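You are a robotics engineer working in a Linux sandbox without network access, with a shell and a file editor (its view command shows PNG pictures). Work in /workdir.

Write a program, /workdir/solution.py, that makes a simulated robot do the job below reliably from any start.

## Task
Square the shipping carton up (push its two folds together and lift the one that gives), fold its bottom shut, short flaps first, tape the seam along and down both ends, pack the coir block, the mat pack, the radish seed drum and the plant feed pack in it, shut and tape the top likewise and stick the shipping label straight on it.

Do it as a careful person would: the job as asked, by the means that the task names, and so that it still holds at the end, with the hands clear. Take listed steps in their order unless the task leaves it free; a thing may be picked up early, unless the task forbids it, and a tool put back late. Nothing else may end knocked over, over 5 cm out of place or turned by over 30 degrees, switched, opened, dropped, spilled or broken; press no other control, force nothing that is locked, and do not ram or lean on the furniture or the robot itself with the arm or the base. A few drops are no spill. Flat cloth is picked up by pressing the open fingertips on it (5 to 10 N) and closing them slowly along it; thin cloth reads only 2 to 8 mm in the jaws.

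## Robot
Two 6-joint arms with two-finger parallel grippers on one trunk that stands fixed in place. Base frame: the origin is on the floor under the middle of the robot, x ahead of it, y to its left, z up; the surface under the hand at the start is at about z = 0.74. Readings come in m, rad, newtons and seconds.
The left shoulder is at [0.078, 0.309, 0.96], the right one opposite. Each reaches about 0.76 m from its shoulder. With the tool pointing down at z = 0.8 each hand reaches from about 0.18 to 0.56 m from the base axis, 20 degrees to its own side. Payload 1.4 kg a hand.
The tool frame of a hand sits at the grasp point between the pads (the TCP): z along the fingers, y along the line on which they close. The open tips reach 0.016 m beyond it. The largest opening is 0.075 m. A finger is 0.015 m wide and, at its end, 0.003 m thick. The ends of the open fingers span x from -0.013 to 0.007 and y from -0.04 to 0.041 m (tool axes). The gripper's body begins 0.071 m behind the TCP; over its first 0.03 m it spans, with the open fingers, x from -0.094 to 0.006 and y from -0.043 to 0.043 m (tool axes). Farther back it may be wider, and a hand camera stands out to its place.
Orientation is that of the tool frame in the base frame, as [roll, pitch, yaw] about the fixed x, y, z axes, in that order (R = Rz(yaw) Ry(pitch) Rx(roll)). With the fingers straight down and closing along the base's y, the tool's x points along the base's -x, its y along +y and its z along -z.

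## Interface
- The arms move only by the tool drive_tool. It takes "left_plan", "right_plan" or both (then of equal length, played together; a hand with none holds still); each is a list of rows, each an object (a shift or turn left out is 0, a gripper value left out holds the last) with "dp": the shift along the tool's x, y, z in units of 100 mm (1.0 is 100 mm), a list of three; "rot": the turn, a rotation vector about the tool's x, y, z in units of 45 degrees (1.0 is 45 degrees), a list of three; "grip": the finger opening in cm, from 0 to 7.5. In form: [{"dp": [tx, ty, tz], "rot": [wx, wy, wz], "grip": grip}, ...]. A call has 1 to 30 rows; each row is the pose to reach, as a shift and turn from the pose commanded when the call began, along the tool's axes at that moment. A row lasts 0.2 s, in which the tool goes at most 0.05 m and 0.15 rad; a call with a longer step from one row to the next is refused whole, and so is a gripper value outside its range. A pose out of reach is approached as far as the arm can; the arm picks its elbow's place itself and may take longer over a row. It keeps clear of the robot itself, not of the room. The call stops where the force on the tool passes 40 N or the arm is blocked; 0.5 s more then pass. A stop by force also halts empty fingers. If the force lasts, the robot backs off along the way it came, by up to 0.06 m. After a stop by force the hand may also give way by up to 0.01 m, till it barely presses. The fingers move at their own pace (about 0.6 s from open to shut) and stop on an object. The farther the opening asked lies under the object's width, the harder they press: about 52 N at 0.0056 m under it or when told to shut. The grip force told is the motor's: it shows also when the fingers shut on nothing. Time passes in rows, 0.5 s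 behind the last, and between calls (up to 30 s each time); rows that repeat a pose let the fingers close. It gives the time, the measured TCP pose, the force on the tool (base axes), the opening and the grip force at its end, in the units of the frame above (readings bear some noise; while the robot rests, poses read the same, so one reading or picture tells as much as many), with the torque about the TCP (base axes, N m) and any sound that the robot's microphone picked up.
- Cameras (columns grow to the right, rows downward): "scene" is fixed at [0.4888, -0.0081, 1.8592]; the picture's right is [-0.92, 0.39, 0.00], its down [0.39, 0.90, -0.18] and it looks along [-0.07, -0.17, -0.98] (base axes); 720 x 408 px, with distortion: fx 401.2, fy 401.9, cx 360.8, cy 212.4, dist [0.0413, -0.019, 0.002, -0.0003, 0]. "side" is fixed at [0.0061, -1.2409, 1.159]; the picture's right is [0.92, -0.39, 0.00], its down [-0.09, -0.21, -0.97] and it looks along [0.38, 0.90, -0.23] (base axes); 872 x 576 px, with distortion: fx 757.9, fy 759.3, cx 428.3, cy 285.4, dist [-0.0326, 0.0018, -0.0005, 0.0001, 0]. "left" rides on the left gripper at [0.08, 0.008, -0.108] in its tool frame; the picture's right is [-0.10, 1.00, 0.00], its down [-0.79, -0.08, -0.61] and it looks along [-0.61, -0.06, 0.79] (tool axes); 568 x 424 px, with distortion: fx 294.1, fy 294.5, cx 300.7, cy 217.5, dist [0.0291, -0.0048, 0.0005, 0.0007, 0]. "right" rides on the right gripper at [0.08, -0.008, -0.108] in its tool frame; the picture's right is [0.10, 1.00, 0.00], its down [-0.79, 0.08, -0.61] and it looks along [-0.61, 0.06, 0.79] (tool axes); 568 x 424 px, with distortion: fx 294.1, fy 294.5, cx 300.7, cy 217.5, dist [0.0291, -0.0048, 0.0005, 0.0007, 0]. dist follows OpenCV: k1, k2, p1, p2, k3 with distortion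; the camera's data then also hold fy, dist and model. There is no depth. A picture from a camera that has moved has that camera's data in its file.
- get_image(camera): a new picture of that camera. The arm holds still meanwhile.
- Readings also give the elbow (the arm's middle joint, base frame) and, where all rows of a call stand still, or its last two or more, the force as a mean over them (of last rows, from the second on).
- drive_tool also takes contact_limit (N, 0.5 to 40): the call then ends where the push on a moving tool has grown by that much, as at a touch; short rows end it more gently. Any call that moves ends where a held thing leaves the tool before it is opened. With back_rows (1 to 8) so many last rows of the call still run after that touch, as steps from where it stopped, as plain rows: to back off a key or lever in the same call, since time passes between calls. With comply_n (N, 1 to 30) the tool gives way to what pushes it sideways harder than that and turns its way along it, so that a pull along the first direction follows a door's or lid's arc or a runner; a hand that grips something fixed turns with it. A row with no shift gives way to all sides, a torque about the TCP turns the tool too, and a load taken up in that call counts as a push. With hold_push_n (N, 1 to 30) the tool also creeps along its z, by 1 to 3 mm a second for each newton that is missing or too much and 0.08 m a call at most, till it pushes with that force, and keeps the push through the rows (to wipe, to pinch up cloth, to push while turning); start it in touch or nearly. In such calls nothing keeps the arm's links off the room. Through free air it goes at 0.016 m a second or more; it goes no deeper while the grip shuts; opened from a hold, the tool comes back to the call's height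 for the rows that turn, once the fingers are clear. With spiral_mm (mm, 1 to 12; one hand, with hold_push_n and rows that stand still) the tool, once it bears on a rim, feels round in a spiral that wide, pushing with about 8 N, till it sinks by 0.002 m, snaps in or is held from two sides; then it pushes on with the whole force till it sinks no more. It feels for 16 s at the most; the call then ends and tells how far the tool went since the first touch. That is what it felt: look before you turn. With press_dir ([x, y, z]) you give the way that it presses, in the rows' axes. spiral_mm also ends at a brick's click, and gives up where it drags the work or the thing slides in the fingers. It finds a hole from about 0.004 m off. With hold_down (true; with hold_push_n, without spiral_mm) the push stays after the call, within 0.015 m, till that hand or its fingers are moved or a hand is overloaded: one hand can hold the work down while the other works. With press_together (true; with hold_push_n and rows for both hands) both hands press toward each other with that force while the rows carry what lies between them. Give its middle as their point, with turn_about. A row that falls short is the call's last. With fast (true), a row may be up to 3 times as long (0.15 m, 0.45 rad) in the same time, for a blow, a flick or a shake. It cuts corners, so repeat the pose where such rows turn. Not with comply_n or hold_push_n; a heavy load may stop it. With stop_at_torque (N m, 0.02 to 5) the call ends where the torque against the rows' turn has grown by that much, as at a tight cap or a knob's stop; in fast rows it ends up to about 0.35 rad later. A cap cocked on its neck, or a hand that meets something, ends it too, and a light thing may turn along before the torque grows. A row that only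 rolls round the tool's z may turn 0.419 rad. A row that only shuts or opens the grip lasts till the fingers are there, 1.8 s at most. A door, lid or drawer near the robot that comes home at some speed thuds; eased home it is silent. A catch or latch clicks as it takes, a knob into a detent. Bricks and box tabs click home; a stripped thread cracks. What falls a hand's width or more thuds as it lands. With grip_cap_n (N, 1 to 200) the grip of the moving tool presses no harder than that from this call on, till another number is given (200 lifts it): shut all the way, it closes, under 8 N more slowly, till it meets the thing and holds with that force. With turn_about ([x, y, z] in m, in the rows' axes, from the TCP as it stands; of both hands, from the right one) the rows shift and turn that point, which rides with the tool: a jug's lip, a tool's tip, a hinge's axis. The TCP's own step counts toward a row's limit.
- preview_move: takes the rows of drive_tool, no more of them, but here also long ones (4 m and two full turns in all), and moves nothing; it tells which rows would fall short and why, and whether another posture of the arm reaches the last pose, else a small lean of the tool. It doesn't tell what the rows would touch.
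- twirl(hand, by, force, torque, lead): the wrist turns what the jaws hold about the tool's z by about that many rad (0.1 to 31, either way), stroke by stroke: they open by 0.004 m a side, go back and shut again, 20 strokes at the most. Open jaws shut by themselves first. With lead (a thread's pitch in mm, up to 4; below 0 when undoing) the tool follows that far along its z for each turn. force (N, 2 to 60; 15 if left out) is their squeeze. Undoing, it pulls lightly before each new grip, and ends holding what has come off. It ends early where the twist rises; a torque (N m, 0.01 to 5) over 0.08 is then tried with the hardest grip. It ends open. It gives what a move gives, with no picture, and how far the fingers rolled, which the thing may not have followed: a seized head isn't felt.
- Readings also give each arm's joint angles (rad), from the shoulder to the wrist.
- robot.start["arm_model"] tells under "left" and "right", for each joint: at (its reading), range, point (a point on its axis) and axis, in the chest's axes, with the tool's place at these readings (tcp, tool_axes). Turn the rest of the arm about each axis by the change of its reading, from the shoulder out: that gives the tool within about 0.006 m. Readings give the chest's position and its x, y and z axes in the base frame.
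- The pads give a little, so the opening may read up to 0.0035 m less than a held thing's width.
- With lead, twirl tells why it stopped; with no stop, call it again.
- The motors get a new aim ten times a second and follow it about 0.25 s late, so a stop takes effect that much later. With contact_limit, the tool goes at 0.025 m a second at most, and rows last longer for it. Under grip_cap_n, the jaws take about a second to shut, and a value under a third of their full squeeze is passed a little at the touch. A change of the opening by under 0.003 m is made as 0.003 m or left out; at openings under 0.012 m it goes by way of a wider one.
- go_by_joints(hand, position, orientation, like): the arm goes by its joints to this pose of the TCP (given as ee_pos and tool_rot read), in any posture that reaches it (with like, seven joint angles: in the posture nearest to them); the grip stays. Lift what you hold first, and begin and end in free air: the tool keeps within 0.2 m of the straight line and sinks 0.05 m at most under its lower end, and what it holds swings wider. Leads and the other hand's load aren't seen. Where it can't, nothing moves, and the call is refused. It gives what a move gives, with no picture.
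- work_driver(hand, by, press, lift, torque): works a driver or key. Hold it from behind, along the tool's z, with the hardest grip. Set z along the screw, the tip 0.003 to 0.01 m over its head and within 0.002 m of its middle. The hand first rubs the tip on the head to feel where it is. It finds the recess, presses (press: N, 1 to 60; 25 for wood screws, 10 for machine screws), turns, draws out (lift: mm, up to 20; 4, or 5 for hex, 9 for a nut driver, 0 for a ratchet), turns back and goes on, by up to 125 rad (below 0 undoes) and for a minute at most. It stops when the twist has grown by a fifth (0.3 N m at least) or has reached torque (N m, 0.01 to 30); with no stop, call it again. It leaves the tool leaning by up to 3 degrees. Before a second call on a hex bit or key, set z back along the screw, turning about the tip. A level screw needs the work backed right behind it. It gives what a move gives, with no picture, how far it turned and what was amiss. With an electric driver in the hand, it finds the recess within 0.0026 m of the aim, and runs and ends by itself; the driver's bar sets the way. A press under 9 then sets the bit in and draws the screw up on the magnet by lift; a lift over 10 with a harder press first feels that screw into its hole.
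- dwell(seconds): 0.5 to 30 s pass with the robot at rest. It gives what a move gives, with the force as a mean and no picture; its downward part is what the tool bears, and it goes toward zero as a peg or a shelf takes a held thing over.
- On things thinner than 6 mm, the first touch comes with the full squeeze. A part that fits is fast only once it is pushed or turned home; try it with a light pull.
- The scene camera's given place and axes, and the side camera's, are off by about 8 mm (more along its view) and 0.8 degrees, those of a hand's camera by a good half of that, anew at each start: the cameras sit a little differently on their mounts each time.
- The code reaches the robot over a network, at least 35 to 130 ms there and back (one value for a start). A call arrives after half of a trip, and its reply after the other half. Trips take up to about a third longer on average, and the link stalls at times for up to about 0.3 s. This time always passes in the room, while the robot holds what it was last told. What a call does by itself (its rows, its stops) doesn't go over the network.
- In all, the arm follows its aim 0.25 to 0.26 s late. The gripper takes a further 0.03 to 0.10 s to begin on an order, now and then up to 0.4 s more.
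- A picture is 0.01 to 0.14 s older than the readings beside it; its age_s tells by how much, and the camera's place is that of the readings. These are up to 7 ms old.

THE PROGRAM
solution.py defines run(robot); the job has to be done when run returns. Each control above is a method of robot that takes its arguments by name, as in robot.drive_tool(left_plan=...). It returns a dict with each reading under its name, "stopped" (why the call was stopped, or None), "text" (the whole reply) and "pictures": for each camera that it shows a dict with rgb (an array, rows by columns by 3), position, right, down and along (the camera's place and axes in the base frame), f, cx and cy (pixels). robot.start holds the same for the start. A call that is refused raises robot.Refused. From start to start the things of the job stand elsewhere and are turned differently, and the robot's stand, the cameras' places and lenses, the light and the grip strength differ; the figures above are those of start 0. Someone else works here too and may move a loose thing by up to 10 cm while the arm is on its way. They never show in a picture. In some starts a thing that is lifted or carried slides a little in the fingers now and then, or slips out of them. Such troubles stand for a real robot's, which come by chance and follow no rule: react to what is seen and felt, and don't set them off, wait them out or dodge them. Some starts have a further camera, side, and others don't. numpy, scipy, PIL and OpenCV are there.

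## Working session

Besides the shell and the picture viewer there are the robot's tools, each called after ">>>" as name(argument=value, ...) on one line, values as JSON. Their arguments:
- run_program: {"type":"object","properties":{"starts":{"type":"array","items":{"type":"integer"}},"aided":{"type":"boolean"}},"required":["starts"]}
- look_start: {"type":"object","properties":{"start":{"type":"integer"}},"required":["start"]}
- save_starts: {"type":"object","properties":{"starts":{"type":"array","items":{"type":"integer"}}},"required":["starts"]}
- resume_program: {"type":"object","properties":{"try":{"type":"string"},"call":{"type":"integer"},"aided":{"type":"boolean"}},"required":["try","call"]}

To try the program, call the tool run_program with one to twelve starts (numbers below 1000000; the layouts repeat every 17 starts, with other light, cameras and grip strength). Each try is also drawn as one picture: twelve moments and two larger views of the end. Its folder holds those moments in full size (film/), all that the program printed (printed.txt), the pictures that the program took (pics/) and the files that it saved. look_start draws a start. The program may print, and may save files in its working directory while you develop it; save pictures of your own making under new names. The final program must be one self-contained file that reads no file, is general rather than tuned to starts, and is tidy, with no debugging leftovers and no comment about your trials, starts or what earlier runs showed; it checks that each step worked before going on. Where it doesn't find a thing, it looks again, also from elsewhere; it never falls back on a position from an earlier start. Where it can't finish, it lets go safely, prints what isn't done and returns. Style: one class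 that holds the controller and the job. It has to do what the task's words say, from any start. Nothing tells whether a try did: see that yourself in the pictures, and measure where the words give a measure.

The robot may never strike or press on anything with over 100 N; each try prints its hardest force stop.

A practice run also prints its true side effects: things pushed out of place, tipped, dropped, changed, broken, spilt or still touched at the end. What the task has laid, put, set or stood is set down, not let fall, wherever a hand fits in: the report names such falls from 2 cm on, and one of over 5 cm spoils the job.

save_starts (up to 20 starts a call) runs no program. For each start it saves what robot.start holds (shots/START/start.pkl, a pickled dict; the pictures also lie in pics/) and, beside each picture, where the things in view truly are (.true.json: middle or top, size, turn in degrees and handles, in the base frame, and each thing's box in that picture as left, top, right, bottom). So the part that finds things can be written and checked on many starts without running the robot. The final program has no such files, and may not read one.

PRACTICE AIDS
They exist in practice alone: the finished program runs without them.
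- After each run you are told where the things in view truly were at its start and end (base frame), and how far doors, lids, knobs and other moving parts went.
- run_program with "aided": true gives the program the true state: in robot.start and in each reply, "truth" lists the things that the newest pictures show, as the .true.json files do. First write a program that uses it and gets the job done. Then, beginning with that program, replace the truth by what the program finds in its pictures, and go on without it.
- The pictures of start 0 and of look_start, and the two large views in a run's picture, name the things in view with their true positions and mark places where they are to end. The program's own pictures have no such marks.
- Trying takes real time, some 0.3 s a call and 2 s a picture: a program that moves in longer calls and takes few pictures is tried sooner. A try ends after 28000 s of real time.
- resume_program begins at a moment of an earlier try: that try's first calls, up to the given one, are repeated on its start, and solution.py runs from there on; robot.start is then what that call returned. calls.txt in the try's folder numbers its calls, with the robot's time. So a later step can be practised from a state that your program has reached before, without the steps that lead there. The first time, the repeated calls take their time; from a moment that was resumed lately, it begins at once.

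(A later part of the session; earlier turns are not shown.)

>>> run_program(starts=[134,151,163,132,133,135,138,139,141,144,145,147], aided=true)

```text
start 134: the program ran to its end; ended at 1537 s after 847 calls; force stops 0; side effects: none; picture: runs/111_start134/film.png
truly, at the start (base frame, m): shipping carton middle [0.364, -0.29, 0.745], turned -116.0 degrees; coir block middle [0.635, -0.324, 0.759], turned 75.0 degrees; shipping carton inside top [0.324, -0.271, 0.821], turned -116.0 degrees; mat pack middle [0.575, -0.217, 0.757], turned -19.0 degrees; radish seed drum middle [0.518, -0.475, 0.765], turned -95.0 degrees; plant feed pack middle [0.48, -0.552, 0.764], turned 2.0 degrees; shipping label middle [0.566, 0.113, 0.818], turned -150.0 degrees; shipping carton back wall middle [0.299, -0.425, 0.754], turned to 178.0 degrees (shut 90.0, open 0.0); shipping carton back top flap middle [0.379, -0.464, 0.754], turned to 0.0 degrees (shut 90.0, open 0.0); shipping carton back bottom flap middle [0.219, -0.386, 0.754], turned to 0.0 degrees (shut 90.0, open 0.0); shipping carton front top flap middle [0.444, -0.329, 0.745], turned to 0.0 degrees (shut 90.0, open 0.0); shipping carton left wall middle [0.378, -0.263, 0.751], turned to 2.0 degrees (shut 90.0, open 0.0); shipping carton left top flap middle [0.454, -0.3, 0.751], turned to 0.0 degrees (shut 90.0, open 0.0); shipping carton front bottom flap middle [0.284, -0.251, 0.745], turned to 0.0 degrees (shut 90.0, open 0.0); shipping carton left bottom flap middle [0.301, -0.226, 0.751], turned to 0.0 degrees (shut 90.0, open 0.0); green tape gun middle [0.325, -0.669, 0.772], turned -26.0 degrees
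truly, at the end (base frame, m): shipping carton middle [0.458, -0.055, 0.795], turned -32.0 degrees; shipping label middle [0.429, -0.1, 0.848], turned -122.0 degrees; green tape gun middle [0.32, -0.668, 0.772], turned -25.0 degrees
truly, parts that move: shipping carton back wall turns from 90 (shut) to 0 (open) degrees: 178 at the start, 45 to 178 on the way, 91.4 at the end; shipping carton back top flap turns from 90 (shut) to 0 (open) degrees: 0 at the start, -4.7 to 90.3 on the way, 90.2 at the end; shipping carton back bottom flap turns from 90 (shut) to 0 (open) degrees: 0 at the start, -8.4 to 90.4 on the way, 90 at the end; shipping carton front top flap turns from 90 (shut) to 0 (open) degrees: 0 at the start, -1.4 to 90.3 on the way, 90.3 at the end; shipping carton left wall turns from 90 (shut) to 0 (open) degrees: 2 at the start, 2 to 135 on the way, 88.6 at the end; shipping carton left top flap turns from 90 (shut) to 0 (open) degrees: 0 at the start, -1.3 to 141.8 on the way, 90 at the end; shipping carton front bottom flap turns from 90 (shut) to 0 (open) degrees: 0 at the start, -2.4 to 90.4 on the way, 90 at the end; shipping carton left bottom flap turns from 90 (shut) to 0 (open) degrees: 0 at the start, 0 to 150.2 on the way, 89.8 at the end
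While taping the bottom: a move was cut short: stopped in row 5 (right hand): the held thing left the tool; the commanded pose is now the measured one.
While packing the coir block: a move was cut short: stopped in row 6 (right hand): the held thing left the tool; the commanded pose is now the measured one.
While taping the top: the gun has moved.
The carton is packed, taped and labelled.

start 151: the program ran to its end; ended at 1340 s after 768 calls; force stops 0; side effects: none; picture: runs/111_start151/film.png
truly, at the start (base frame, m): shipping carton middle [0.364, -0.29, 0.744], turned -116.0 degrees; coir block middle [0.635, -0.324, 0.759], turned 75.0 degrees; shipping carton inside top [0.324, -0.271, 0.821], turned -116.0 degrees; mat pack middle [0.575, -0.217, 0.757], turned -19.0 degrees; radish seed drum middle [0.518, -0.475, 0.765], turned -95.0 degrees; plant feed pack middle [0.48, -0.552, 0.764], turned 2.0 degrees; shipping label middle [0.566, 0.113, 0.818], turned -150.0 degrees; green tape gun middle [0.325, -0.669, 0.772], turned -26.0 degrees; shipping carton right wall middle [0.286, -0.452, 0.747], turned to 2.0 degrees (shut 90.0, open 0.0); shipping carton right bottom flap middle [0.209, -0.415, 0.747], turned to -0.0 degrees (shut 90.0, open 0.0); shipping carton right top flap middle [0.362, -0.489, 0.747], turned to -0.0 degrees (shut 90.0, open 0.0); shipping carton back wall middle [0.299, -0.425, 0.753], turned to 178.0 degrees (shut 90.0, open 0.0); shipping carton back bottom flap middle [0.219, -0.386, 0.753], turned to 0.0 degrees (shut 90.0, open 0.0); shipping carton back top flap middle [0.379, -0.464, 0.753], turned to 0.0 degrees (shut 90.0, open 0.0); label feeder middle [0.579, 0.091, 0.78], turned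 -150.0 degrees; shipping carton front bottom flap middle [0.284, -0.251, 0.744], turned to 0.0 degrees (shut 90.0, open 0.0)
truly, at the end (base frame, m): shipping carton middle [0.395, -0.16, 0.795], turned 150.0 degrees; shipping label middle [0.445, -0.074, 0.847], turned -120.0 degrees; green tape gun middle [0.321, -0.673, 0.772], turned -25.0 degrees
truly, parts that move: shipping carton right wall turns from 90 (shut) to 0 (open) degrees: 2 at the start, 2 to 135 on the way, 90.4 at the end; shipping carton right bottom flap turns from 90 (shut) to 0 (open) degrees: -0 at the start, -0 to 153.2 on the way, 89.7 at the end; shipping carton right top flap turns from 90 (shut) to 0 (open) degrees: -0 at the start, -0.1 to 145.9 on the way, 90.3 at the end; shipping carton back wall turns from 90 (shut) to 0 (open) degrees: 178 at the start, 45 to 178 on the way, 89.6 at the end; shipping carton back bottom flap turns from 90 (shut) to 0 (open) degrees: 0 at the start, -7.3 to 90.5 on the way, 90 at the end; shipping carton back top flap turns from 90 (shut) to 0 (open) degrees: 0 at the start, 0 to 90.4 on the way, 90.3 at the end; shipping carton front bottom flap turns from 90 (shut) to 0 (open) degrees: 0 at the start, -2.2 to 90.5 on the way, 90 at the end; shipping carton front top flap turns from 90 (shut) to 0 (open) degrees: 0 at the start, -4.3 to 90.4 on the way, 90.3 at the end
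The carton is packed, taped and labelled.

start 163: the program ran to its end; ended at 1437 s after 807 calls; force stops 0; side effects: none; picture: runs/111_start163/film.png
truly, at the start (base frame, m): shipping carton middle [0.454, 0.058, 0.734], turned -65.0 degrees; coir block middle [0.481, 0.422, 0.748], turned -159.0 degrees; shipping carton inside top [0.414, 0.039, 0.811], turned -65.0 degrees; mat pack middle [0.27, 0.23, 0.746], turned -87.0 degrees; radish seed drum middle [0.658, 0.109, 0.754], turned 174.0 degrees; plant feed pack middle [0.705, -0.201, 0.753], turned -135.0 degrees; shipping label middle [0.261, 0.397, 0.808], turned -84.0 degrees; shipping carton left bottom flap middle [0.364, 0.049, 0.741], turned to 0.0 degrees (shut 90.0, open 0.0); shipping carton front bottom flap middle [0.373, 0.02, 0.734], turned to 0.0 degrees (shut 90.0, open 0.0); label feeder middle [0.287, 0.399, 0.77], turned -84.0 degrees; shipping carton left wall middle [0.441, 0.085, 0.741], turned to 2.0 degrees (shut 90.0, open 0.0); shipping carton back bottom flap middle [0.437, -0.115, 0.743], turned to 0.0 degrees (shut 90.0, open 0.0); shipping carton left top flap middle [0.518, 0.121, 0.741], turned to 0.0 degrees (shut 90.0, open 0.0); shipping carton right bottom flap middle [0.453, -0.141, 0.737], turned to -0.0 degrees (shut 90.0, open 0.0); shipping carton front top flap middle [0.535, 0.095, 0.734], turned to 0.0 degrees (shut 90.0, open 0.0); shipping carton back wall middle [0.517, -0.078, 0.743], turned to 178.0 degrees (shut 90.0, open 0.0)
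truly, at the end (base frame, m): shipping carton middle [0.384, -0.1, 0.785], turned 158.0 degrees; shipping label middle [0.418, -0.011, 0.837], turned -112.0 degrees; label feeder middle [0.285, 0.436, 0.77], turned -85.0 degrees
truly, parts that move: shipping carton left bottom flap turns from 90 (shut) to 0 (open) degrees: 0 at the start, 0 to 155.9 on the way, 89.8 at the end; shipping carton front bottom flap turns from 90 (shut) to 0 (open) degrees: 0 at the start, -2 to 90.8 on the way, 90 at the end; shipping carton left wall turns from 90 (shut) to 0 (open) degrees: 2 at the start, 2 to 135 on the way, 90.4 at the end; shipping carton back bottom flap turns from 90 (shut) to 0 (open) degrees: 0 at the start, -9.4 to 90.7 on the way, 90.2 at the end; shipping carton left top flap turns from 90 (shut) to 0 (open) degrees: 0 at the start, -0.5 to 140.7 on the way, 90.1 at the end; shipping carton right bottom flap turns from 90 (shut) to 0 (open) degrees: -0 at the start, -0 to 152.4 on the way, 89.9 at the end; shipping carton front top flap turns from 90 (shut) to 0 (open) degrees: 0 at the start, -5.7 to 90.4 on the way, 90.3 at the end; shipping carton back wall turns from 90 (shut) to 0 (open) degrees: 178 at the start, 45 to 178 on the way, 89.6 at the end
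While packing the plant feed pack: the plant feed pack has moved.
The carton is packed, taped and labelled.

start 132: the program ran to its end; ended at 1609 s after 841 calls; force stops 0; side effects: none; picture: runs/111_start132/film.png
truly, at the start (base frame, m): shipping carton middle [0.357, 0.069, 0.737], turned -65.0 degrees; coir block middle [0.573, 0.121, 0.751], turned 124.0 degrees; shipping carton inside top [0.317, 0.05, 0.814], turned -65.0 degrees; mat pack middle [0.624, 0.254, 0.749], turned -16.0 degrees; radish seed drum middle [0.411, -0.24, 0.757], turned 164.0 degrees; plant feed pack middle [0.562, -0.191, 0.756], turned -114.0 degrees; shipping label middle [0.405, 0.307, 0.81], turned -102.0 degrees; shipping carton back bottom flap middle [0.341, -0.104, 0.746], turned to 0.0 degrees (shut 90.0, open 0.0); shipping carton front bottom flap middle [0.277, 0.031, 0.737], turned to 0.0 degrees (shut 90.0, open 0.0); shipping carton left bottom flap middle [0.268, 0.06, 0.743], turned to 0.0 degrees (shut 90.0, open 0.0); shipping carton right bottom flap middle [0.358, -0.13, 0.739], turned to -0.0 degrees (shut 90.0, open 0.0); label feeder middle [0.431, 0.301, 0.773], turned -102.0 degrees; shipping carton left top flap middle [0.421, 0.133, 0.743], turned to 0.0 degrees (shut 90.0, open 0.0); shipping carton left wall middle [0.344, 0.096, 0.743], turned to 2.0 degrees (shut 90.0, open 0.0); shipping carton back wall middle [0.421, -0.066, 0.746], turned to 178.0 degrees (shut 90.0, open 0.0); shipping carton right wall middle [0.434, -0.094, 0.739], turned to 2.0 degrees (shut 90.0, open 0.0)
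truly, at the end (base frame, m): shipping carton middle [0.384, -0.1, 0.787], turned 157.0 degrees; shipping label middle [0.418, -0.013, 0.84], turned -114.0 degrees; green tape gun middle [0.368, -0.388, 0.764], turned -7.0 degrees
truly, parts that move: shipping carton back bottom flap turns from 90 (shut) to 0 (open) degrees: 0 at the start, -10.9 to 90.5 on the way, 90.2 at the end; shipping carton front bottom flap turns from 90 (shut) to 0 (open) degrees: 0 at the start, -2.7 to 90.6 on the way, 90 at the end; shipping carton left bottom flap turns from 90 (shut) to 0 (open) degrees: 0 at the start, 0 to 152.4 on the way, 89.7 at the end; shipping carton right bottom flap turns from 90 (shut) to 0 (open) degrees: -0 at the start, -0 to 153.6 on the way, 89.9 at the end; shipping carton left top flap turns from 90 (shut) to 0 (open) degrees: 0 at the start, -0.7 to 140.8 on the way, 90 at the end; shipping carton left wall turns from 90 (shut) to 0 (open) degrees: 2 at the start, 2 to 135 on the way, 88.7 at the end; shipping carton back wall turns from 90 (shut) to 0 (open) degrees: 178 at the start, 45 to 178 on the way, 91.3 at the end; shipping carton right wall turns from 90 (shut) to 0 (open) degrees: 2 at the start, 2 to 135 on the way, 88.7 at the end
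The carton is packed, taped and labelled.

start 133: the program ran to its end; ended at 1539 s after 892 calls; force stops 0; side effects: none; picture: runs/111_start133/film.png
truly, at the start (base frame, m): shipping carton middle [0.437, -0.041, 0.735], turned -87.0 degrees; coir block middle [0.507, 0.211, 0.749], turned -125.0 degrees; shipping carton inside top [0.392, -0.043, 0.811], turned -87.0 degrees; mat pack middle [0.327, 0.182, 0.747], turned 13.0 degrees; radish seed drum middle [0.554, -0.322, 0.755], turned -87.0 degrees; plant feed pack middle [0.271, -0.253, 0.754], turned -43.0 degrees; shipping label middle [0.404, 0.372, 0.808], turned -101.0 degrees; shipping carton back bottom flap middle [0.355, -0.195, 0.744], turned to 0.0 degrees (shut 90.0, open 0.0); shipping carton front bottom flap middle [0.348, -0.045, 0.735], turned to 0.0 degrees (shut 90.0, open 0.0); shipping carton left bottom flap middle [0.35, -0.015, 0.741], turned to 0.0 degrees (shut 90.0, open 0.0); shipping carton right bottom flap middle [0.36, -0.224, 0.737], turned to -0.0 degrees (shut 90.0, open 0.0); shipping carton back wall middle [0.443, -0.191, 0.744], turned to 178.0 degrees (shut 90.0, open 0.0); shipping carton left wall middle [0.435, -0.011, 0.741], turned to 2.0 degrees (shut 90.0, open 0.0); shipping carton right wall middle [0.445, -0.221, 0.737], turned to 2.0 degrees (shut 90.0, open 0.0); shipping carton back top flap middle [0.532, -0.187, 0.744], turned to 0.0 degrees (shut 90.0, open 0.0); shipping carton front top flap middle [0.525, -0.037, 0.735], turned to 0.0 degrees (shut 90.0, open 0.0)
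truly, at the end (base frame, m): shipping carton middle [0.387, -0.107, 0.785], turned 157.0 degrees; shipping label middle [0.431, -0.018, 0.838], turned -113.0 degrees; green tape gun middle [0.363, -0.476, 0.762], turned 12.0 degrees; label feeder middle [0.43, 0.367, 0.77], turned -101.0 degrees
truly, parts that move: shipping carton back bottom flap turns from 90 (shut) to 0 (open) degrees: 0 at the start, -10 to 90.4 on the way, 90.1 at the end; shipping carton front bottom flap turns from 90 (shut) to 0 (open) degrees: 0 at the start, -2.2 to 90.6 on the way, 90 at the end; shipping carton left bottom flap turns from 90 (shut) to 0 (open) degrees: 0 at the start, 0 to 152.9 on the way, 89.8 at the end; shipping carton right bottom flap turns from 90 (shut) to 0 (open) degrees: -0 at the start, -0 to 152 on the way, 89.9 at the end; shipping carton back wall turns from 90 (shut) to 0 (open) degrees: 178 at the start, 45 to 178 on the way, 88.9 at the end; shipping carton left wall turns from 90 (shut) to 0 (open) degrees: 2 at the start, 2 to 135 on the way, 91.1 at the end; shipping carton right wall turns from 90 (shut) to 0 (open) degrees: 2 at the start, 2 to 135 on the way, 91.1 at the end; shipping carton back top flap turns from 90 (shut) to 0 (open) degrees: 0 at the start, -0.6 to 90.4 on the way, 90.3 at the end
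While packing the radish seed drum: a move was cut short: left hand out of reach, approached as far as the arm can.
While packing the radish seed drum: a move was cut short: left hand out of reach, approached as far as the arm can.
While packing the radish seed drum: a move was cut short: left hand out of reach, approached as far as the arm can.
While packing the radish seed drum: a move was cut short: left hand out of reach, approached as far as the arm can.
While packing the radish seed drum: a move was cut short: left hand out of reach, approached as far as the arm can.
The carton is packed, taped and labelled.

start 135: the program ran to its end; ended at 1459 s after 787 calls; force stops 0; side effects: none; picture: runs/111_start135/film.png
truly, at the start (base frame, m): shipping carton middle [0.373, 0.052, 0.736], turned -93.0 degrees; coir block middle [0.602, 0.197, 0.751], turned -59.0 degrees; shipping carton inside top [0.329, 0.055, 0.813], turned -93.0 degrees; mat pack middle [0.315, 0.254, 0.749], turned -161.0 degrees; radish seed drum middle [0.562, 0.098, 0.757], turned 90.0 degrees; plant feed pack middle [0.514, -0.251, 0.756], turned 127.0 degrees; shipping label middle [0.488, 0.332, 0.81], turned -91.0 degrees; label feeder middle [0.514, 0.332, 0.772], turned -91.0 degrees; shipping carton back bottom flap middle [0.277, -0.093, 0.746], turned to 0.0 degrees (shut 90.0, open 0.0); shipping carton back wall middle [0.365, -0.097, 0.746], turned to 178.0 degrees (shut 90.0, open 0.0); shipping carton front bottom flap middle [0.284, 0.057, 0.736], turned to 0.0 degrees (shut 90.0, open 0.0); shipping carton left wall middle [0.375, 0.083, 0.743], turned to 2.0 degrees (shut 90.0, open 0.0); shipping carton left bottom flap middle [0.29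, 0.087, 0.743], turned to 0.0 degrees (shut 90.0, open 0.0); shipping carton left top flap middle [0.46, 0.078, 0.743], turned to 0.0 degrees (shut 90.0, open 0.0); shipping carton back top flap middle [0.454, -0.102, 0.746], turned to 0.0 degrees (shut 90.0, open 0.0); shipping carton front top flap middle [0.462, 0.048, 0.736], turned to 0.0 degrees (shut 90.0, open 0.0)
truly, at the end (base frame, m): shipping carton middle [0.386, -0.102, 0.787], turned 157.0 degrees; shipping label middle [0.43, -0.012, 0.84], turned -113.0 degrees
truly, parts that move: shipping carton back bottom flap turns from 90 (shut) to 0 (open) degrees: 0 at the start, -8.6 to 90.5 on the way, 90 at the end; shipping carton back wall turns from 90 (shut) to 0 (open) degrees: 178 at the start, 45 to 178 on the way, 89.1 at the end; shipping carton front bottom flap turns from 90 (shut) to 0 (open) degrees: 0 at the start, -2.1 to 90.6 on the way, 90 at the end; shipping carton left wall turns from 90 (shut) to 0 (open) degrees: 2 at the start, 2 to 135 on the way, 90.9 at the end; shipping carton left bottom flap turns from 90 (shut) to 0 (open) degrees: 0 at the start, 0 to 153.3 on the way, 89.9 at the end; shipping carton left top flap turns from 90 (shut) to 0 (open) degrees: 0 at the start, -0.3 to 140.8 on the way, 90 at the end; shipping carton back top flap turns from 90 (shut) to 0 (open) degrees: 0 at the start, -1.4 to 90.4 on the way, 90.3 at the end; shipping carton front top flap turns from 90 (shut) to 0 (open) degrees: 0 at the start, -4.9 to 90.4 on the way, 90.2 at the end
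The carton is packed, taped and labelled.

start 138: the program ran to its end; ended at 1535 s after 823 calls; force stops 0; side effects: none; picture: runs/111_start138/film.png
truly, at the start (base frame, m): shipping carton middle [0.337, -0.026, 0.742], turned -2.0 degrees; coir block middle [0.609, 0.208, 0.756], turned 57.0 degrees; shipping carton inside top [0.336, -0.07, 0.818], turned -2.0 degrees; mat pack middle [0.283, 0.182, 0.754], turned -163.0 degrees; radish seed drum middle [0.487, -0.256, 0.762], turned 141.0 degrees; plant feed pack middle [0.28, -0.238, 0.761], turned -122.0 degrees; shipping label middle [0.407, 0.359, 0.815], turned -80.0 degrees; shipping carton left bottom flap middle [0.304, -0.109, 0.748], turned to 0.0 degrees (shut 90.0, open 0.0); shipping carton left top flap middle [0.31, 0.06, 0.748], turned to 0.0 degrees (shut 90.0, open 0.0); shipping carton front bottom flap middle [0.334, -0.114, 0.742], turned to 0.0 degrees (shut 90.0, open 0.0); shipping carton front top flap middle [0.34, 0.063, 0.742], turned to 0.0 degrees (shut 90.0, open 0.0); shipping carton left wall middle [0.307, -0.025, 0.748], turned to 2.0 degrees (shut 90.0, open 0.0); shipping carton back bottom flap middle [0.484, -0.12, 0.751], turned to 0.0 degrees (shut 90.0, open 0.0); shipping carton back top flap middle [0.49, 0.058, 0.751], turned to 0.0 degrees (shut 90.0, open 0.0); shipping carton back wall middle [0.487, -0.031, 0.751], turned to 178.0 degrees (shut 90.0, open 0.0); shipping carton right bottom flap middle [0.514, -0.117, 0.744], turned to -0.0 degrees (shut 90.0, open 0.0)
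truly, at the end (base frame, m): shipping carton middle [0.386, -0.104, 0.792], turned 157.0 degrees; shipping label middle [0.428, -0.019, 0.845], turned -114.0 degrees; green tape gun middle [0.43, -0.469, 0.769], turned -4.0 degrees; label feeder middle [0.432, 0.364, 0.777], turned -80.0 degrees
truly, parts that move: shipping carton left bottom flap turns from 90 (shut) to 0 (open) degrees: 0 at the start, 0 to 151.4 on the way, 89.7 at the end; shipping carton left top flap turns from 90 (shut) to 0 (open) degrees: 0 at the start, -1.7 to 140.7 on the way, 91.4 at the end; shipping carton front bottom flap turns from 90 (shut) to 0 (open) degrees: 0 at the start, -2.2 to 90.8 on the way, 90 at the end; shipping carton front top flap turns from 90 (shut) to 0 (open) degrees: 0 at the start, -4.7 to 90.5 on the way, 90.4 at the end; shipping carton left wall turns from 90 (shut) to 0 (open) degrees: 2 at the start, 2 to 135 on the way, 90.2 at the end; shipping carton back bottom flap turns from 90 (shut) to 0 (open) degrees: 0 at the start, -8.6 to 90.7 on the way, 90.2 at the end; shipping carton back top flap turns from 90 (shut) to 0 (open) degrees: 0 at the start, 0 to 90.5 on the way, 90.4 at the end; shipping carton back wall turns from 90 (shut) to 0 (open) degrees: 178 at the start, 45 to 178 on the way, 89.8 at the end
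The carton is packed, taped and labelled.

start 139: the program ran to its end; ended at 799 s after 392 calls; force stops 0; side effects: none; picture: runs/111_start139/film.png
truly, at the start (base frame, m): shipping carton middle [0.337, -0.103, 0.733], turned -90.0 degrees; coir block middle [0.51, 0.085, 0.747], turned -102.0 degrees; shipping carton inside top [0.292, -0.103, 0.81], turned -90.0 degrees; mat pack middle [0.366, 0.161, 0.745], turned -179.0 degrees; radish seed drum middle [0.584, -0.252, 0.753], turned -169.0 degrees; plant feed pack middle [0.593, -0.145, 0.752], turned 173.0 degrees; shipping label middle [0.383, 0.327, 0.806], turned -100.0 degrees; shipping carton left wall middle [0.337, -0.073, 0.739], turned to 2.0 degrees (shut 90.0, open 0.0); shipping carton left bottom flap middle [0.252, -0.073, 0.739], turned to 0.0 degrees (shut 90.0, open 0.0); label feeder middle [0.409, 0.322, 0.769], turned -100.0 degrees; shipping carton left top flap middle [0.422, -0.072, 0.739], turned to 0.0 degrees (shut 90.0, open 0.0); shipping carton front bottom flap middle [0.248, -0.103, 0.733], turned to 0.0 degrees (shut 90.0, open 0.0); shipping carton front top flap middle [0.426, -0.102, 0.733], turned to 0.0 degrees (shut 90.0, open 0.0); shipping carton right bottom flap middle [0.253, -0.283, 0.736], turned to -0.0 degrees (shut 90.0, open 0.0); shipping carton right wall middle [0.338, -0.283, 0.736], turned to 2.0 degrees (shut 90.0, open 0.0); shipping carton back bottom flap middle [0.249, -0.253, 0.742], turned to 0.0 degrees (shut 90.0, open 0.0)
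truly, at the end (base frame, m): shipping carton middle [0.426, -0.068, 0.733], turned -89.0 degrees; coir block middle [0.471, 0.449, 0.747], turned -177.0 degrees; mat pack middle [0.366, 0.161, 0.745], turned -179.0 degrees; radish seed drum middle [0.32, -0.45, 0.753], turned 49.0 degrees; plant feed pack middle [0.593, -0.145, 0.752], turned 173.0 degrees; shipping label middle [0.383, 0.327, 0.806], turned -100.0 degrees
truly, parts that move: shipping carton left wall turns from 90 (shut) to 0 (open) degrees: 2 at the start, 2 to 135 on the way, 92.4 at the end; shipping carton left bottom flap turns from 90 (shut) to 0 (open) degrees: 0 at the start, 0 to 0 on the way, -0 at the end; shipping carton left top flap turns from 90 (shut) to 0 (open) degrees: 0 at the start, 0 to 0 on the way, -0 at the end; shipping carton front bottom flap turns from 90 (shut) to 0 (open) degrees: 0 at the start, 0 to 0.4 on the way, 0.4 at the end; shipping carton front top flap turns from 90 (shut) to 0 (open) degrees: 0 at the start, 0 to 1.3 on the way, 1.3 at the end; shipping carton right bottom flap turns from 90 (shut) to 0 (open) degrees: -0 at the start, -0 to -0 on the way, -0 at the end; shipping carton right wall turns from 90 (shut) to 0 (open) degrees: 2 at the start, 2 to 135 on the way, 92.4 at the end; shipping carton back bottom flap turns from 90 (shut) to 0 (open) degrees: 0 at the start, 0 to 0 on the way, 0 at the end
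While moving the plant feed pack aside: the plant feed pack is not where it was.
While looking for the plant feed pack: the plant feed pack is nowhere to be seen.
While looking for the plant feed pack: the plant feed pack is nowhere to be seen.
While looking for the plant feed pack: the plant feed pack is nowhere to be seen.
Stopped, because looking for the plant feed pack does not work. Not done: the bottom, packing the coir block, packing the mat pack, packing the radish seed drum, packing the plant feed pack, the top, the label.

start 141: the program ran to its end; ended at 1333 s after 758 calls; force stops 0; side effects: none; picture: runs/111_start141/film.png
truly, at the start (base frame, m): shipping carton middle [0.406, 0.003, 0.752], turned -92.0 degrees; coir block middle [0.597, 0.152, 0.766], turned 82.0 degrees; shipping carton inside top [0.361, 0.005, 0.828], turned -92.0 degrees; mat pack middle [0.628, 0.032, 0.764], turned -19.0 degrees; radish seed drum middle [0.606, -0.323, 0.772], turned 131.0 degrees; plant feed pack middle [0.614, -0.239, 0.771], turned -28.0 degrees; shipping label middle [0.417, 0.313, 0.825], turned -92.0 degrees; shipping carton left bottom flap middle [0.322, 0.037, 0.758], turned to 0.0 degrees (shut 90.0, open 0.0); shipping carton front bottom flap middle [0.317, 0.007, 0.752], turned to 0.0 degrees (shut 90.0, open 0.0); shipping carton left wall middle [0.407, 0.033, 0.758], turned to 2.0 degrees (shut 90.0, open 0.0); green tape gun middle [0.447, -0.461, 0.779], turned 2.0 degrees; shipping carton left top flap middle [0.492, 0.03, 0.758], turned to 0.0 degrees (shut 90.0, open 0.0); shipping carton back bottom flap middle [0.311, -0.143, 0.761], turned to 0.0 degrees (shut 90.0, open 0.0); label feeder middle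 [0.443, 0.312, 0.787], turned -92.0 degrees; shipping carton front top flap middle [0.494, 0.0, 0.752], turned to 0.0 degrees (shut 90.0, open 0.0); shipping carton back wall middle [0.4, -0.146, 0.761], turned to 178.0 degrees (shut 90.0, open 0.0)
truly, at the end (base frame, m): shipping carton middle [0.387, -0.102, 0.802], turned 156.0 degrees; shipping label middle [0.427, -0.01, 0.855], turned -114.0 degrees; label feeder middle [0.443, 0.312, 0.787], turned -92.0 degrees
truly, parts that move: shipping carton left bottom flap turns from 90 (shut) to 0 (open) degrees: 0 at the start, 0 to 155 on the way, 89.7 at the end; shipping carton front bottom flap turns from 90 (shut) to 0 (open) degrees: 0 at the start, -2 to 90.8 on the way, 90 at the end; shipping carton left wall turns from 90 (shut) to 0 (open) degrees: 2 at the start, 2 to 135 on the way, 89.3 at the end; shipping carton left top flap turns from 90 (shut) to 0 (open) degrees: 0 at the start, -1.3 to 140.7 on the way, 90.6 at the end; shipping carton back bottom flap turns from 90 (shut) to 0 (open) degrees: 0 at the start, -8 to 90.5 on the way, 90 at the end; shipping carton front top flap turns from 90 (shut) to 0 (open) degrees: 0 at the start, -4.2 to 90.5 on the way, 90.3 at the end; shipping carton back wall turns from 90 (shut) to 0 (open) degrees: 178 at the start, 45 to 178 on the way, 90.7 at the end; shipping carton right bottom flap turns from 90 (shut) to 0 (open) degrees: -0 at the start, -0 to 149.5 on the way, 89.7 at the end
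The carton is packed, taped and labelled.

start 144: the program ran to its end; ended at 1560 s after 842 calls; force stops 0; side effects: none; picture: runs/111_start144/film.png
truly, at the start (base frame, m): coir block middle [0.431, 0.532, 0.755], turned -144.0 degrees; shipping carton inside top [0.253, 0.173, 0.818], turned -21.0 degrees; mat pack middle [0.404, 0.379, 0.753], turned -22.0 degrees; radish seed drum middle [0.364, -0.094, 0.761], turned -155.0 degrees; plant feed pack middle [0.538, 0.053, 0.76], turned -157.0 degrees; shipping label middle [0.134, 0.546, 0.814], turned -23.0 degrees; label feeder middle [0.145, 0.569, 0.777], turned -23.0 degrees; shipping carton front bottom flap middle [0.237, 0.131, 0.741], turned to 0.0 degrees (shut 90.0, open 0.0); shipping carton back bottom flap middle [0.377, 0.078, 0.75], turned to 0.0 degrees (shut 90.0, open 0.0); shipping carton left bottom flap middle [0.21, 0.146, 0.747], turned to 0.0 degrees (shut 90.0, open 0.0); shipping carton right bottom flap middle [0.407, 0.071, 0.744], turned to -0.0 degrees (shut 90.0, open 0.0); shipping carton left wall middle [0.241, 0.225, 0.747], turned to 2.0 degrees (shut 90.0, open 0.0); shipping carton back wall middle [0.409, 0.161, 0.75], turned to 178.0 degrees (shut 90.0, open 0.0); shipping carton right wall middle [0.437, 0.15, 0.744], turned to 2.0 degrees (shut 90.0, open 0.0); shipping carton left top flap middle [0.271, 0.304, 0.747], turned to 0.0 degrees (shut 90.0, open 0.0); shipping carton front top flap middle [0.301, 0.297, 0.741], turned to 0.0 degrees (shut 90.0, open 0.0)
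truly, at the end (base frame, m): shipping carton middle [0.438, 0.102, 0.792], turned -16.0 degrees; shipping label middle [0.424, 0.042, 0.844], turned -108.0 degrees; label feeder middle [0.145, 0.569, 0.777], turned -23.0 degrees
truly, parts that move: shipping carton front bottom flap turns from 90 (shut) to 0 (open) degrees: 0 at the start, -2.9 to 90.7 on the way, 90.2 at the end; shipping carton back bottom flap turns from 90 (shut) to 0 (open) degrees: 0 at the start, -6.6 to 90.7 on the way, 90 at the end; shipping carton left bottom flap turns from 90 (shut) to 0 (open) degrees: 0 at the start, 0 to 151.7 on the way, 90 at the end; shipping carton right bottom flap turns from 90 (shut) to 0 (open) degrees: -0 at the start, -0 to 155.9 on the way, 89.9 at the end; shipping carton left wall turns from 90 (shut) to 0 (open) degrees: 2 at the start, 2 to 135 on the way, 90.5 at the end; shipping carton back wall turns from 90 (shut) to 0 (open) degrees: 178 at the start, 45 to 178 on the way, 89.5 at the end; shipping carton right wall turns from 90 (shut) to 0 (open) degrees: 2 at the start, 2 to 135 on the way, 90.5 at the end; shipping carton left top flap turns from 90 (shut) to 0 (open) degrees: 0 at the start, -3.7 to 145.9 on the way, 90.5 at the end
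The carton is packed, taped and labelled.

start 145: the program ran to its end; ended at 1755 s after 900 calls; force stops 0; side effects: none; picture: runs/111_start145/film.png
truly, at the start (base frame, m): shipping carton middle [0.466, 0.202, 0.735], turned 38.0 degrees; coir block middle [0.593, 0.511, 0.749], turned 117.0 degrees; shipping carton inside top [0.493, 0.166, 0.812], turned 38.0 degrees; mat pack middle [0.355, 0.364, 0.747], turned 120.0 degrees; radish seed drum middle [0.515, -0.126, 0.755], turned -91.0 degrees; plant feed pack middle [0.504, -0.009, 0.754], turned 162.0 degrees; shipping label middle [0.386, 0.53, 0.809], turned -81.0 degrees; shipping carton left top flap middle [0.39, 0.251, 0.742], turned to 0.0 degrees (shut 90.0, open 0.0); shipping carton front top flap middle [0.412, 0.272, 0.735], turned to 0.0 degrees (shut 90.0, open 0.0); label feeder middle [0.412, 0.534, 0.771], turned -81.0 degrees; shipping carton left wall middle [0.442, 0.183, 0.742], turned to 2.0 degrees (shut 90.0, open 0.0); shipping carton back top flap middle [0.531, 0.363, 0.744], turned to 0.0 degrees (shut 90.0, open 0.0); shipping carton right top flap middle [0.557, 0.379, 0.738], turned to -0.0 degrees (shut 90.0, open 0.0); shipping carton back wall middle [0.585, 0.293, 0.744], turned to 178.0 degrees (shut 90.0, open 0.0); shipping carton left bottom flap middle [0.494, 0.116, 0.742], turned to 0.0 degrees (shut 90.0, open 0.0); shipping carton front bottom flap middle [0.52, 0.131, 0.735], turned to 0.0 degrees (shut 90.0, open 0.0)
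truly, at the end (base frame, m): shipping carton middle [0.431, 0.044, 0.786], turned -23.0 degrees; shipping label middle [0.41, -0.007, 0.838], turned -113.0 degrees; label feeder middle [0.412, 0.534, 0.771], turned -81.0 degrees
truly, parts that move: shipping carton left top flap turns from 90 (shut) to 0 (open) degrees: 0 at the start, -1.3 to 142.5 on the way, 90.4 at the end; shipping carton front top flap turns from 90 (shut) to 0 (open) degrees: 0 at the start, -1.4 to 90.4 on the way, 90.3 at the end; shipping carton left wall turns from 90 (shut) to 0 (open) degrees: 2 at the start, 2 to 135 on the way, 89.8 at the end; shipping carton back top flap turns from 90 (shut) to 0 (open) degrees: 0 at the start, -9.4 to 90.4 on the way, 90.3 at the end; shipping carton right top flap turns from 90 (shut) to 0 (open) degrees: -0 at the start, -1.5 to 140.6 on the way, 90.4 at the end; shipping carton back wall turns from 90 (shut) to 0 (open) degrees: 178 at the start, 45 to 178 on the way, 90.2 at the end; shipping carton left bottom flap turns from 90 (shut) to 0 (open) degrees: 0 at the start, 0 to 150.3 on the way, 90 at the end; shipping carton front bottom flap turns from 90 (shut) to 0 (open) degrees: 0 at the start, -1.9 to 90.7 on the way, 90 at the end
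While packing the coir block: the coir block is not where it was.
While packing the coir block: the coir block is not where it was.
While packing the plant feed pack: the plant feed pack has moved.
The carton is packed, taped and labelled.

start 147: the program ran to its end; ended at 1349 s after 790 calls; force stops 0; side effects: none; picture: runs/111_start147/film.png
truly, at the start (base frame, m): coir block middle [0.466, 0.05, 0.749], turned -96.0 degrees; shipping carton inside top [0.491, -0.172, 0.812], turned -132.0 degrees; mat pack middle [0.65, 0.02, 0.747], turned -40.0 degrees; radish seed drum middle [0.59, -0.411, 0.755], turned 154.0 degrees; plant feed pack middle [0.67, -0.48, 0.754], turned 170.0 degrees; shipping label middle [0.692, 0.147, 0.808], turned -76.0 degrees; shipping carton back bottom flap middle [0.357, -0.253, 0.744], turned to 0.0 degrees (shut 90.0, open 0.0); shipping carton right bottom flap middle [0.34, -0.278, 0.738], turned to -0.0 degrees (shut 90.0, open 0.0); shipping carton back wall middle [0.423, -0.313, 0.744], turned to 178.0 degrees (shut 90.0, open 0.0); shipping carton right wall middle [0.403, -0.336, 0.738], turned to 2.0 degrees (shut 90.0, open 0.0); shipping carton front bottom flap middle [0.458, -0.142, 0.735], turned to 0.0 degrees (shut 90.0, open 0.0); shipping carton right top flap middle [0.466, -0.392, 0.738], turned to -0.0 degrees (shut 90.0, open 0.0); shipping carton back top flap middle [0.489, -0.373, 0.744], turned to 0.0 degrees (shut 90.0, open 0.0); shipping carton left bottom flap middle [0.481, -0.123, 0.741], turned to 0.0 degrees (shut 90.0, open 0.0); shipping carton left wall middle [0.544, -0.18, 0.741], turned to 2.0 degrees (shut 90.0, open 0.0); shipping carton front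 top flap middle [0.59, -0.262, 0.735], turned to 0.0 degrees (shut 90.0, open 0.0)
truly, at the end (base frame, m): shipping carton middle [0.407, -0.104, 0.786], turned 156.0 degrees; shipping label middle [0.453, -0.012, 0.838], turned -113.0 degrees; green tape gun middle [0.415, -0.646, 0.762], turned 14.0 degrees
truly, parts that move: shipping carton back bottom flap turns from 90 (shut) to 0 (open) degrees: 0 at the start, -3.9 to 90.5 on the way, 90 at the end; shipping carton right bottom flap turns from 90 (shut) to 0 (open) degrees: -0 at the start, -0 to 155.2 on the way, 89.9 at the end; shipping carton back wall turns from 90 (shut) to 0 (open) degrees: 178 at the start, 45 to 178 on the way, 89 at the end; shipping carton right wall turns from 90 (shut) to 0 (open) degrees: 2 at the start, 2 to 135 on the way, 91 at the end; shipping carton front bottom flap turns from 90 (shut) to 0 (open) degrees: 0 at the start, -1.8 to 90.6 on the way, 90 at the end; shipping carton right top flap turns from 90 (shut) to 0 (open) degrees: -0 at the start, -0 to 143 on the way, 90 at the end; shipping carton back top flap turns from 90 (shut) to 0 (open) degrees: 0 at the start, -0.5 to 90.3 on the way, 90.3 at the end; shipping carton left bottom flap turns from 90 (shut) to 0 (open) degrees: 0 at the start, 0 to 154 on the way, 89.9 at the end
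While packing the coir block: the coir block has moved.
The carton is packed, taped and labelled.
```

```bash
cd /workdir && cp -r src old/src111 && ./Q 111_start139 'cal' | grep -vE '^[0-9]+ [LR] ' | cut -c1-200 | head -70
```

```text
   calibrated .836
== 79 cal
   work [.425,-.03] -24.0 1.099 .096 .018 .009 {'c': (.13,88,'425,-30,861'),'r': 'lr tumble:1489','a': 'lr fold_pair:1524','g': 'rl guide_gun:1689'}
   squaring [.43,-.16,.74] -90.0 .477 .922 .253 .009 .077 {'r': 'l carry_carton:1451','g': 'l carry_carton:1444','a': 'r lay_out:1322'}
   park True True [.52,-.54,.763] 50.0 .024 4.159 .333 .052
>> moving the radish seed drum aside
   relocate right [.325,-.45,.734] 1.127 .0 .036
   confirm radi .99/1.0 err -4,-4,3 -0
   carton .95/410 at 338,-178,740 y-90 w2 0,0,0,0 0,0,0,0 err 0,0,2 max 3
== 100 moving the radish seed drum aside
```

```bash
cd /workdir && cat src/50_find.py
```

```text
    # ------------------------------------------------------------ finding the things

    def spot(self, name, views, reach=None, leeway=0.0):
        """Looks for a thing in pictures, anywhere or within reach of where it last was. Gives the best match and notes it, if it is sure."""
        known = self.things.get(name)
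        others = [box for other, thing in (self.things | self.packed).items() if name not in (other, "carton") for box in solid(thing)]
        views = [changed(view, nearness=nearness(view, others)) for view in views]

        def allowed(p):
            on_table = self.inside_table(p, (0.02, 0.2)) > 0 if self.table and name not in ("table", "leaflet") else p[:, 0] > 0
            return on_table & (norm(p - known.p) < reach) if reach else on_table

        def match(size, looks, doubt=0.0):
            best = search(views, looks, self.table_z + {"gun": 0.029, "carton": 0.006}.get(name, 0),
                          allowed, range(-60, 61, 8) if name in ("table", "leaflet") else range(0, 360, 15))
            return changed(best, kind=name, size=size, score=best.score - doubt, angle=2, flaps={})

        tipped = fallen_looks(name) if name in GOODS and name in self.fallen else []
        found = max([match(GOODS.get(name), LOOKS[name])] + [match(*way, 0.1) for way in tipped], key=lambda best: best.score)
        found.sure = found.score > SURE[name] + 0.06 * bool(leeway) and found.seen > (0.2 if name in ("table", "leaflet") else 0.7)
        log('   spot', self.tell_spot(name, found, found.sure))
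        if found.sure and name == "table":
            self.table = found
        elif found.sure and not (leeway and norm(found.p - known.p) < leeway + 0.15 * (1 - found.seen)):
            self.things[name] = found
        return found

    def spot_best(self, name, *sets, **options):
        return any(self.spot(name, views, **options).sure for views in sets)

    def hunt(self, name):
        """Looks for a thing from above, and with the hands' cameras at whatever is like it and all over the table."""
        self.stow(*SIDE)
        views, seen = [self.look("scene")], []
        guess = self.things[name].p if name in self.things else vec(0.4, {"gun": -0.5, "feeder": 0.4}.get(name, 0), self.table_z)
        unseen = sorted((vec(*arm_foot(hand)[:2], self.table_z) + far * rot(Z, side * azimuth)[:, 0] for (hand, side), (far, azimuth)
                         in product(SIDE.items(), ((0.4, -40), (0.6, -20), (0.3, 0), (0.55, 15), (0.42, 40), (0.38, 70)))),
                        key=lambda point: -norm(point - guess)) + [guess]
        while unseen:
            found = self.spot(name, views if self.mounts["scene"].any() else views[-1:])
            checked = any(norm(found.p - point) < 0.1 for point in seen)
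            if found.sure and (checked or name not in GOODS):
                return
            seen.append(found.p if seen and found.score > 0.55 and not checked else unseen.pop())
            hand = self.nearer_hand(seen[-1])
            with suppress(Trouble):
                self.stow(OTHER[hand])
                self.aim_camera(hand, seen[-1], -Z if self.in_carton(seen[-1]) else seen[-1] - arm_foot(hand) - 0.5 * Z, 0.38)
                views.append(self.look(hand))
        self.fallen.add(name)
        raise Trouble(f"the {name} is nowhere to be seen")

    def in_carton(self, point):
        return bool(self.taped) and all(np.abs((point - self.lid().p) @ self.lid().R)[:2] < (LENGTH / 2, WIDTH / 2))

    @staticmethod
    def nearer_hand(point):
        return "left" if point[1] > 0 else "right"

    def reach_to(self, point):
        return norm((point - arm_foot(self.nearer_hand(point)))[:2])

    def survey(self):
        """Finds everything on the table, and calibrates arms and cameras on the flat carton."""
        self.stow(*SIDE)
        views = [self.first_view, self.look("scene")]
        for name in LOOKS:
            self.spot(name, views)
        if "carton" not in self.things:
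            self.hunt("carton")
        for hand in SIDE:
            for way in self.survey_poses(hand, 12):
                with suppress(Trouble):
                    self.travel(**{hand: way})
                    views.append(self.look(hand))
            self.stow(hand)
        for _ in range(2):
            self.orient_flat_carton(views)
            fit = self.calibrate(views)
        log('   calibrated', fit)
        if fit < 0.6:
            raise Trouble("the pictures of the flat carton do not agree")
        missing = [name for name in LOOKS if name != "carton" and not self.spot_best(name, views[:2], views)]
        for name in missing:
            self.things.pop(name, None)
            self.hunt(name)
        for name in ("gun", "feeder"):
            along = (self.things[name].p - self.table.p) @ self.table.R[:, 1]
            self.table.p = self.table.p + np.sign(along) * max(abs(along) + 0.08 - TABLE[1] / 2, 0) * self.table.R[:, 1]

    def orient_flat_carton(self, views):
        """The slit between the upper flaps lies off the middle, away from the fold that gives."""
        carton = self.things["carton"]
        slits = vec(*product(np.linspace(0.02, 0.04, 21), (-0.11, -0.09, -0.07, 0.07, 0.09, 0.11), (0.005,))).reshape(21, 6, 3)
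        depth = np.zeros(2)
        for view, k in product(views, (0, 1)):
            pixels = project(view, carton.p + slits @ (carton.R @ rot(Z, 180 * k)).T)
            if sample(view.open, pixels).all() and (view.camera == "scene" or self.mounts[view.camera].any()):
                light = sample(view.tints[..., 0], pixels).mean(1)
                depth[k] += np.median(light) - light.min()
        log('   slit', depth)
        self.things["carton"] = changed(carton, R=carton.R @ rot(Z, 180 * (depth[0] > depth[1])))

    def fit_carton(self, views, guess, reaches):
        """Fits the carton's place, squareness and loose flaps to its outline. Its score is the share of the outline that shows."""
        loose = [(wall, end) for wall in WALLS for end in (-1, 1) if end not in self.taped and guess.angle > 5]
        spread = np.r_[0.03, 0.03, 0.002, 15, 0.5 if self.taped or guess.angle < 5 else 15, [6] * len(loose)]
        others = [box for name, thing in self.things.items() if name != "carton" for box in solid(thing)]

        def model(x):
            carton = changed(guess, R=rot(Z, x[3]) @ guess.R, angle=guess.angle + x[4])
            low = min(plate.centre @ carton.R[2] - np.abs(carton.R[2] @ plate.axes) @ plate.half
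                      for key, plate in carton_plates(carton).items() if key in WALLS or key in loose and abs(carton.R[2, 1]) > 0.5)
            carton.p = vec(*guess.p[:2], self.table_z - low + CARD * (bool(self.taped) and carton.R[2, 1] > 0.5)) + x[:3]
            carton.flaps = guess.flaps | {key: guess.flaps.get(key, 0) + turn for key, turn in zip(loose, x[5:])}
            return carton, placed(carton_plates(carton).values(), carton.p, carton.R)

        def misses(x):
            boxes = model(x)[1]
            return np.concatenate([((project(view, spots(boxes, which, local)) - found) * normal).sum(1)
                                   for view, which, local, found, normal in matches])

        x = np.zeros(len(spread))
        for reach in reaches:
            boxes, matches, count = model(x)[1], [], 1
            for view in views:
                which, local, normal = outline(view, boxes)
                points = spots(boxes, which, local)
                pixels = project(view, points)
                offset, fall = find_steps(view, pixels, normal, reach if view.camera in SIDE else max(reach / 2.5, 3))
                shown = ~behind(view.p, points, others) & (sample(view.open, pixels + vec(-5, 0, 5)[:, None, None] * normal).min(0) > 0.5)
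                good, count = shown & (fall > 0.18), count + shown.sum()
                matches.append((view, which[good], local[good], (pixels + offset[:, None] * normal)[good], normal[good]))
            x = improve(misses, x, spread, reach / 4, 0.15)
        return changed(model(x)[0], score=np.sum(np.abs(misses(x)) < 2) / count, count=count)

    def scan_flap(self, views, carton, key):
        """The angle at which the free edges of a flap show, if that is clearly another than the one assumed."""
        others = placed([plate for other, plate in carton_plates(carton).items() if other != key], carton.p, carton.R)
        places = np.vstack([np.linspace((-0.9, 1, 0), (0.9, 1, 0), 16), *[np.linspace((side, -0.2, 0), (side, 0.9, 0), 6) for side in (-1, 1)]])
        assumed, angles, scores = carton.flaps[key], np.arange(-60, 96, 2), []
        for angle in angles:
            flap = placed([carton_plates(changed(carton, flaps={key: angle}))[key]], carton.p, carton.R)[0]
            points, along = flap.centre + places * (1, key[1], 1) * flap.half @ flap.axes.T, flap.axes.T[[0] * 16 + [1] * 12]
            weights = [sample(view.open, project(view, points)) * ~behind(view.p, points, others) for view in views]
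            scores.append((np.sum(np.multiply(weights, [edginess(view, points, along) for view in views])) + 4) / (np.sum(weights) + 12))
        needed = max(np.max(scores, where=np.abs(angles - assumed) < 7, initial=0) + 0.12, 0.71 if assumed > 75 else 0.57)
        return angles[np.argmax(scores)] if max(scores) > needed else assumed

    def find_carton(self, views, before):
        """Finds the carton as the last step should have left it or, failing that, as it may be instead."""
        expected, reaches = self.things["carton"], (24, 14, 8, 5, 3)

        def anywhere(guess, some=views):
            points = np.vstack([lattice(plate._replace(half=plate.half * (0.93, 0.93, 0)), 3)[::3] for plate in carton_plates(guess).values()])
            found = search(some, [("card", points @ guess.R.T)], guess.p[2], lambda p: norm(p - guess.p) < (0.2 if best.score > 0.3 else 0.35), range(-90, 90, 10))
            return self.fit_carton(views, changed(guess, p=found.p, R=found.R @ guess.R) if found.score else guess, reaches)

        best = self.fit_carton(views, expected, reaches)
        if best.score < 0.75:
            guesses = [expected, before]
            if abs(expected.R[2, 2]) > 0.5:
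                guesses += [changed(expected, angle=angle, p=vec(*expected.p[:2], self.table_z + CARD + WIDTH / 2 * sin(angle))) for angle in (20, 40, 60)]
            fits = [best, self.fit_carton(views, before, reaches), *map(anywhere, guesses)]
            if max(fit.score for fit in fits) < 0.65:
                fits += [anywhere(guess, views[-1:]) for guess in guesses]
                fits += [self.fit_carton(views, changed(guess, p=guess.p + vec(x, y, 0)), (50, 35, *reaches))
                         for guess, x, y in product((expected, before), *[(-0.06, 0, 0.06)] * 2)]
            log('   guesses', [round(fit.score, 2) for fit in fits[:7]], max(fit.score for fit in fits))
            best = max(fits, key=lambda fit: fit.score + 0.03 * (fit is fits[0]))
        end = round(best.R[2, 1])
        if end and end not in self.taped:
            covered = min(best.flaps[wall, end] for wall in LONG) > 35
            flaps = best.flaps | {(wall, end): self.scan_flap(views, best, (wall, end)) for wall in (LONG if covered else WALLS)}
            best = best if flaps == best.flaps else self.fit_carton(views, changed(best, flaps=flaps), reaches[2:])
        log('   carton', self.tell_carton(best))
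        if best.score < 0.45:
            raise Trouble("the carton is not to be made out")
        self.things["carton"] = best

    def watch(self, hand):
        self.aim_camera(hand, self.things["carton"].p, vec(0.4, -0.65 * SIDE[hand], -0.65), 0.36)

    def observe(self, before):
        """Looks at the carton from both sides and from above, and finds the loose things anew."""
        for hand in sorted(SIDE, key=lambda hand: self.aim(hand).p[2]):
            self.watch(hand)
        views = [self.look(camera) for camera in self.mounts]
        self.find_carton(views, before)
        for name in ("gun", *GOODS):
            if name in self.things:
                near = [view for view in views[:-1] if norm(view.p - self.things[name].p) < 0.5]
                self.spot_best(name, views[-1:], near + views[-1:], reach=0.16, leeway=0.025)
        if self.peeled:
            self.label = self.find_label(views)
        return views

    def confirm(self, name, *hands):
        """Just before hands meet a thing, looks whether it is still there."""
        known = self.things[name]
        if self.rehearsal:
            return known
        views = [self.look(camera) for camera in (*hands, "scene")]
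        if name == "carton":
            found = self.fit_carton(views, known, (10, 5, 3))
            log('   confirm', self.tell_carton(found))
            if found.count > 40 and (found.score < 0.35 or norm(found.p - known.p) > 0.01):
                raise Trouble("the carton has moved")
            return known
        found = trace(views[0], known) if name in GOODS else None
        log('   confirm', found and self.tell_spot(name, changed(found, seen=1), found.score > 0.85))
        if found and found.score > 0.85:
            self.things[name] = found
        elif not self.spot(name, views, 0.16).sure:
            self.tries[name] += 1
            if self.tries[name] % 2:
                self.missed = name
                raise Trouble(f"the {name} is not where it was")
        elif norm(self.things[name].p - known.p) > 0.02 or np.any(self.things[name].size != known.size):
            raise Trouble(f"the {name} has moved")
        return self.things[name]
```

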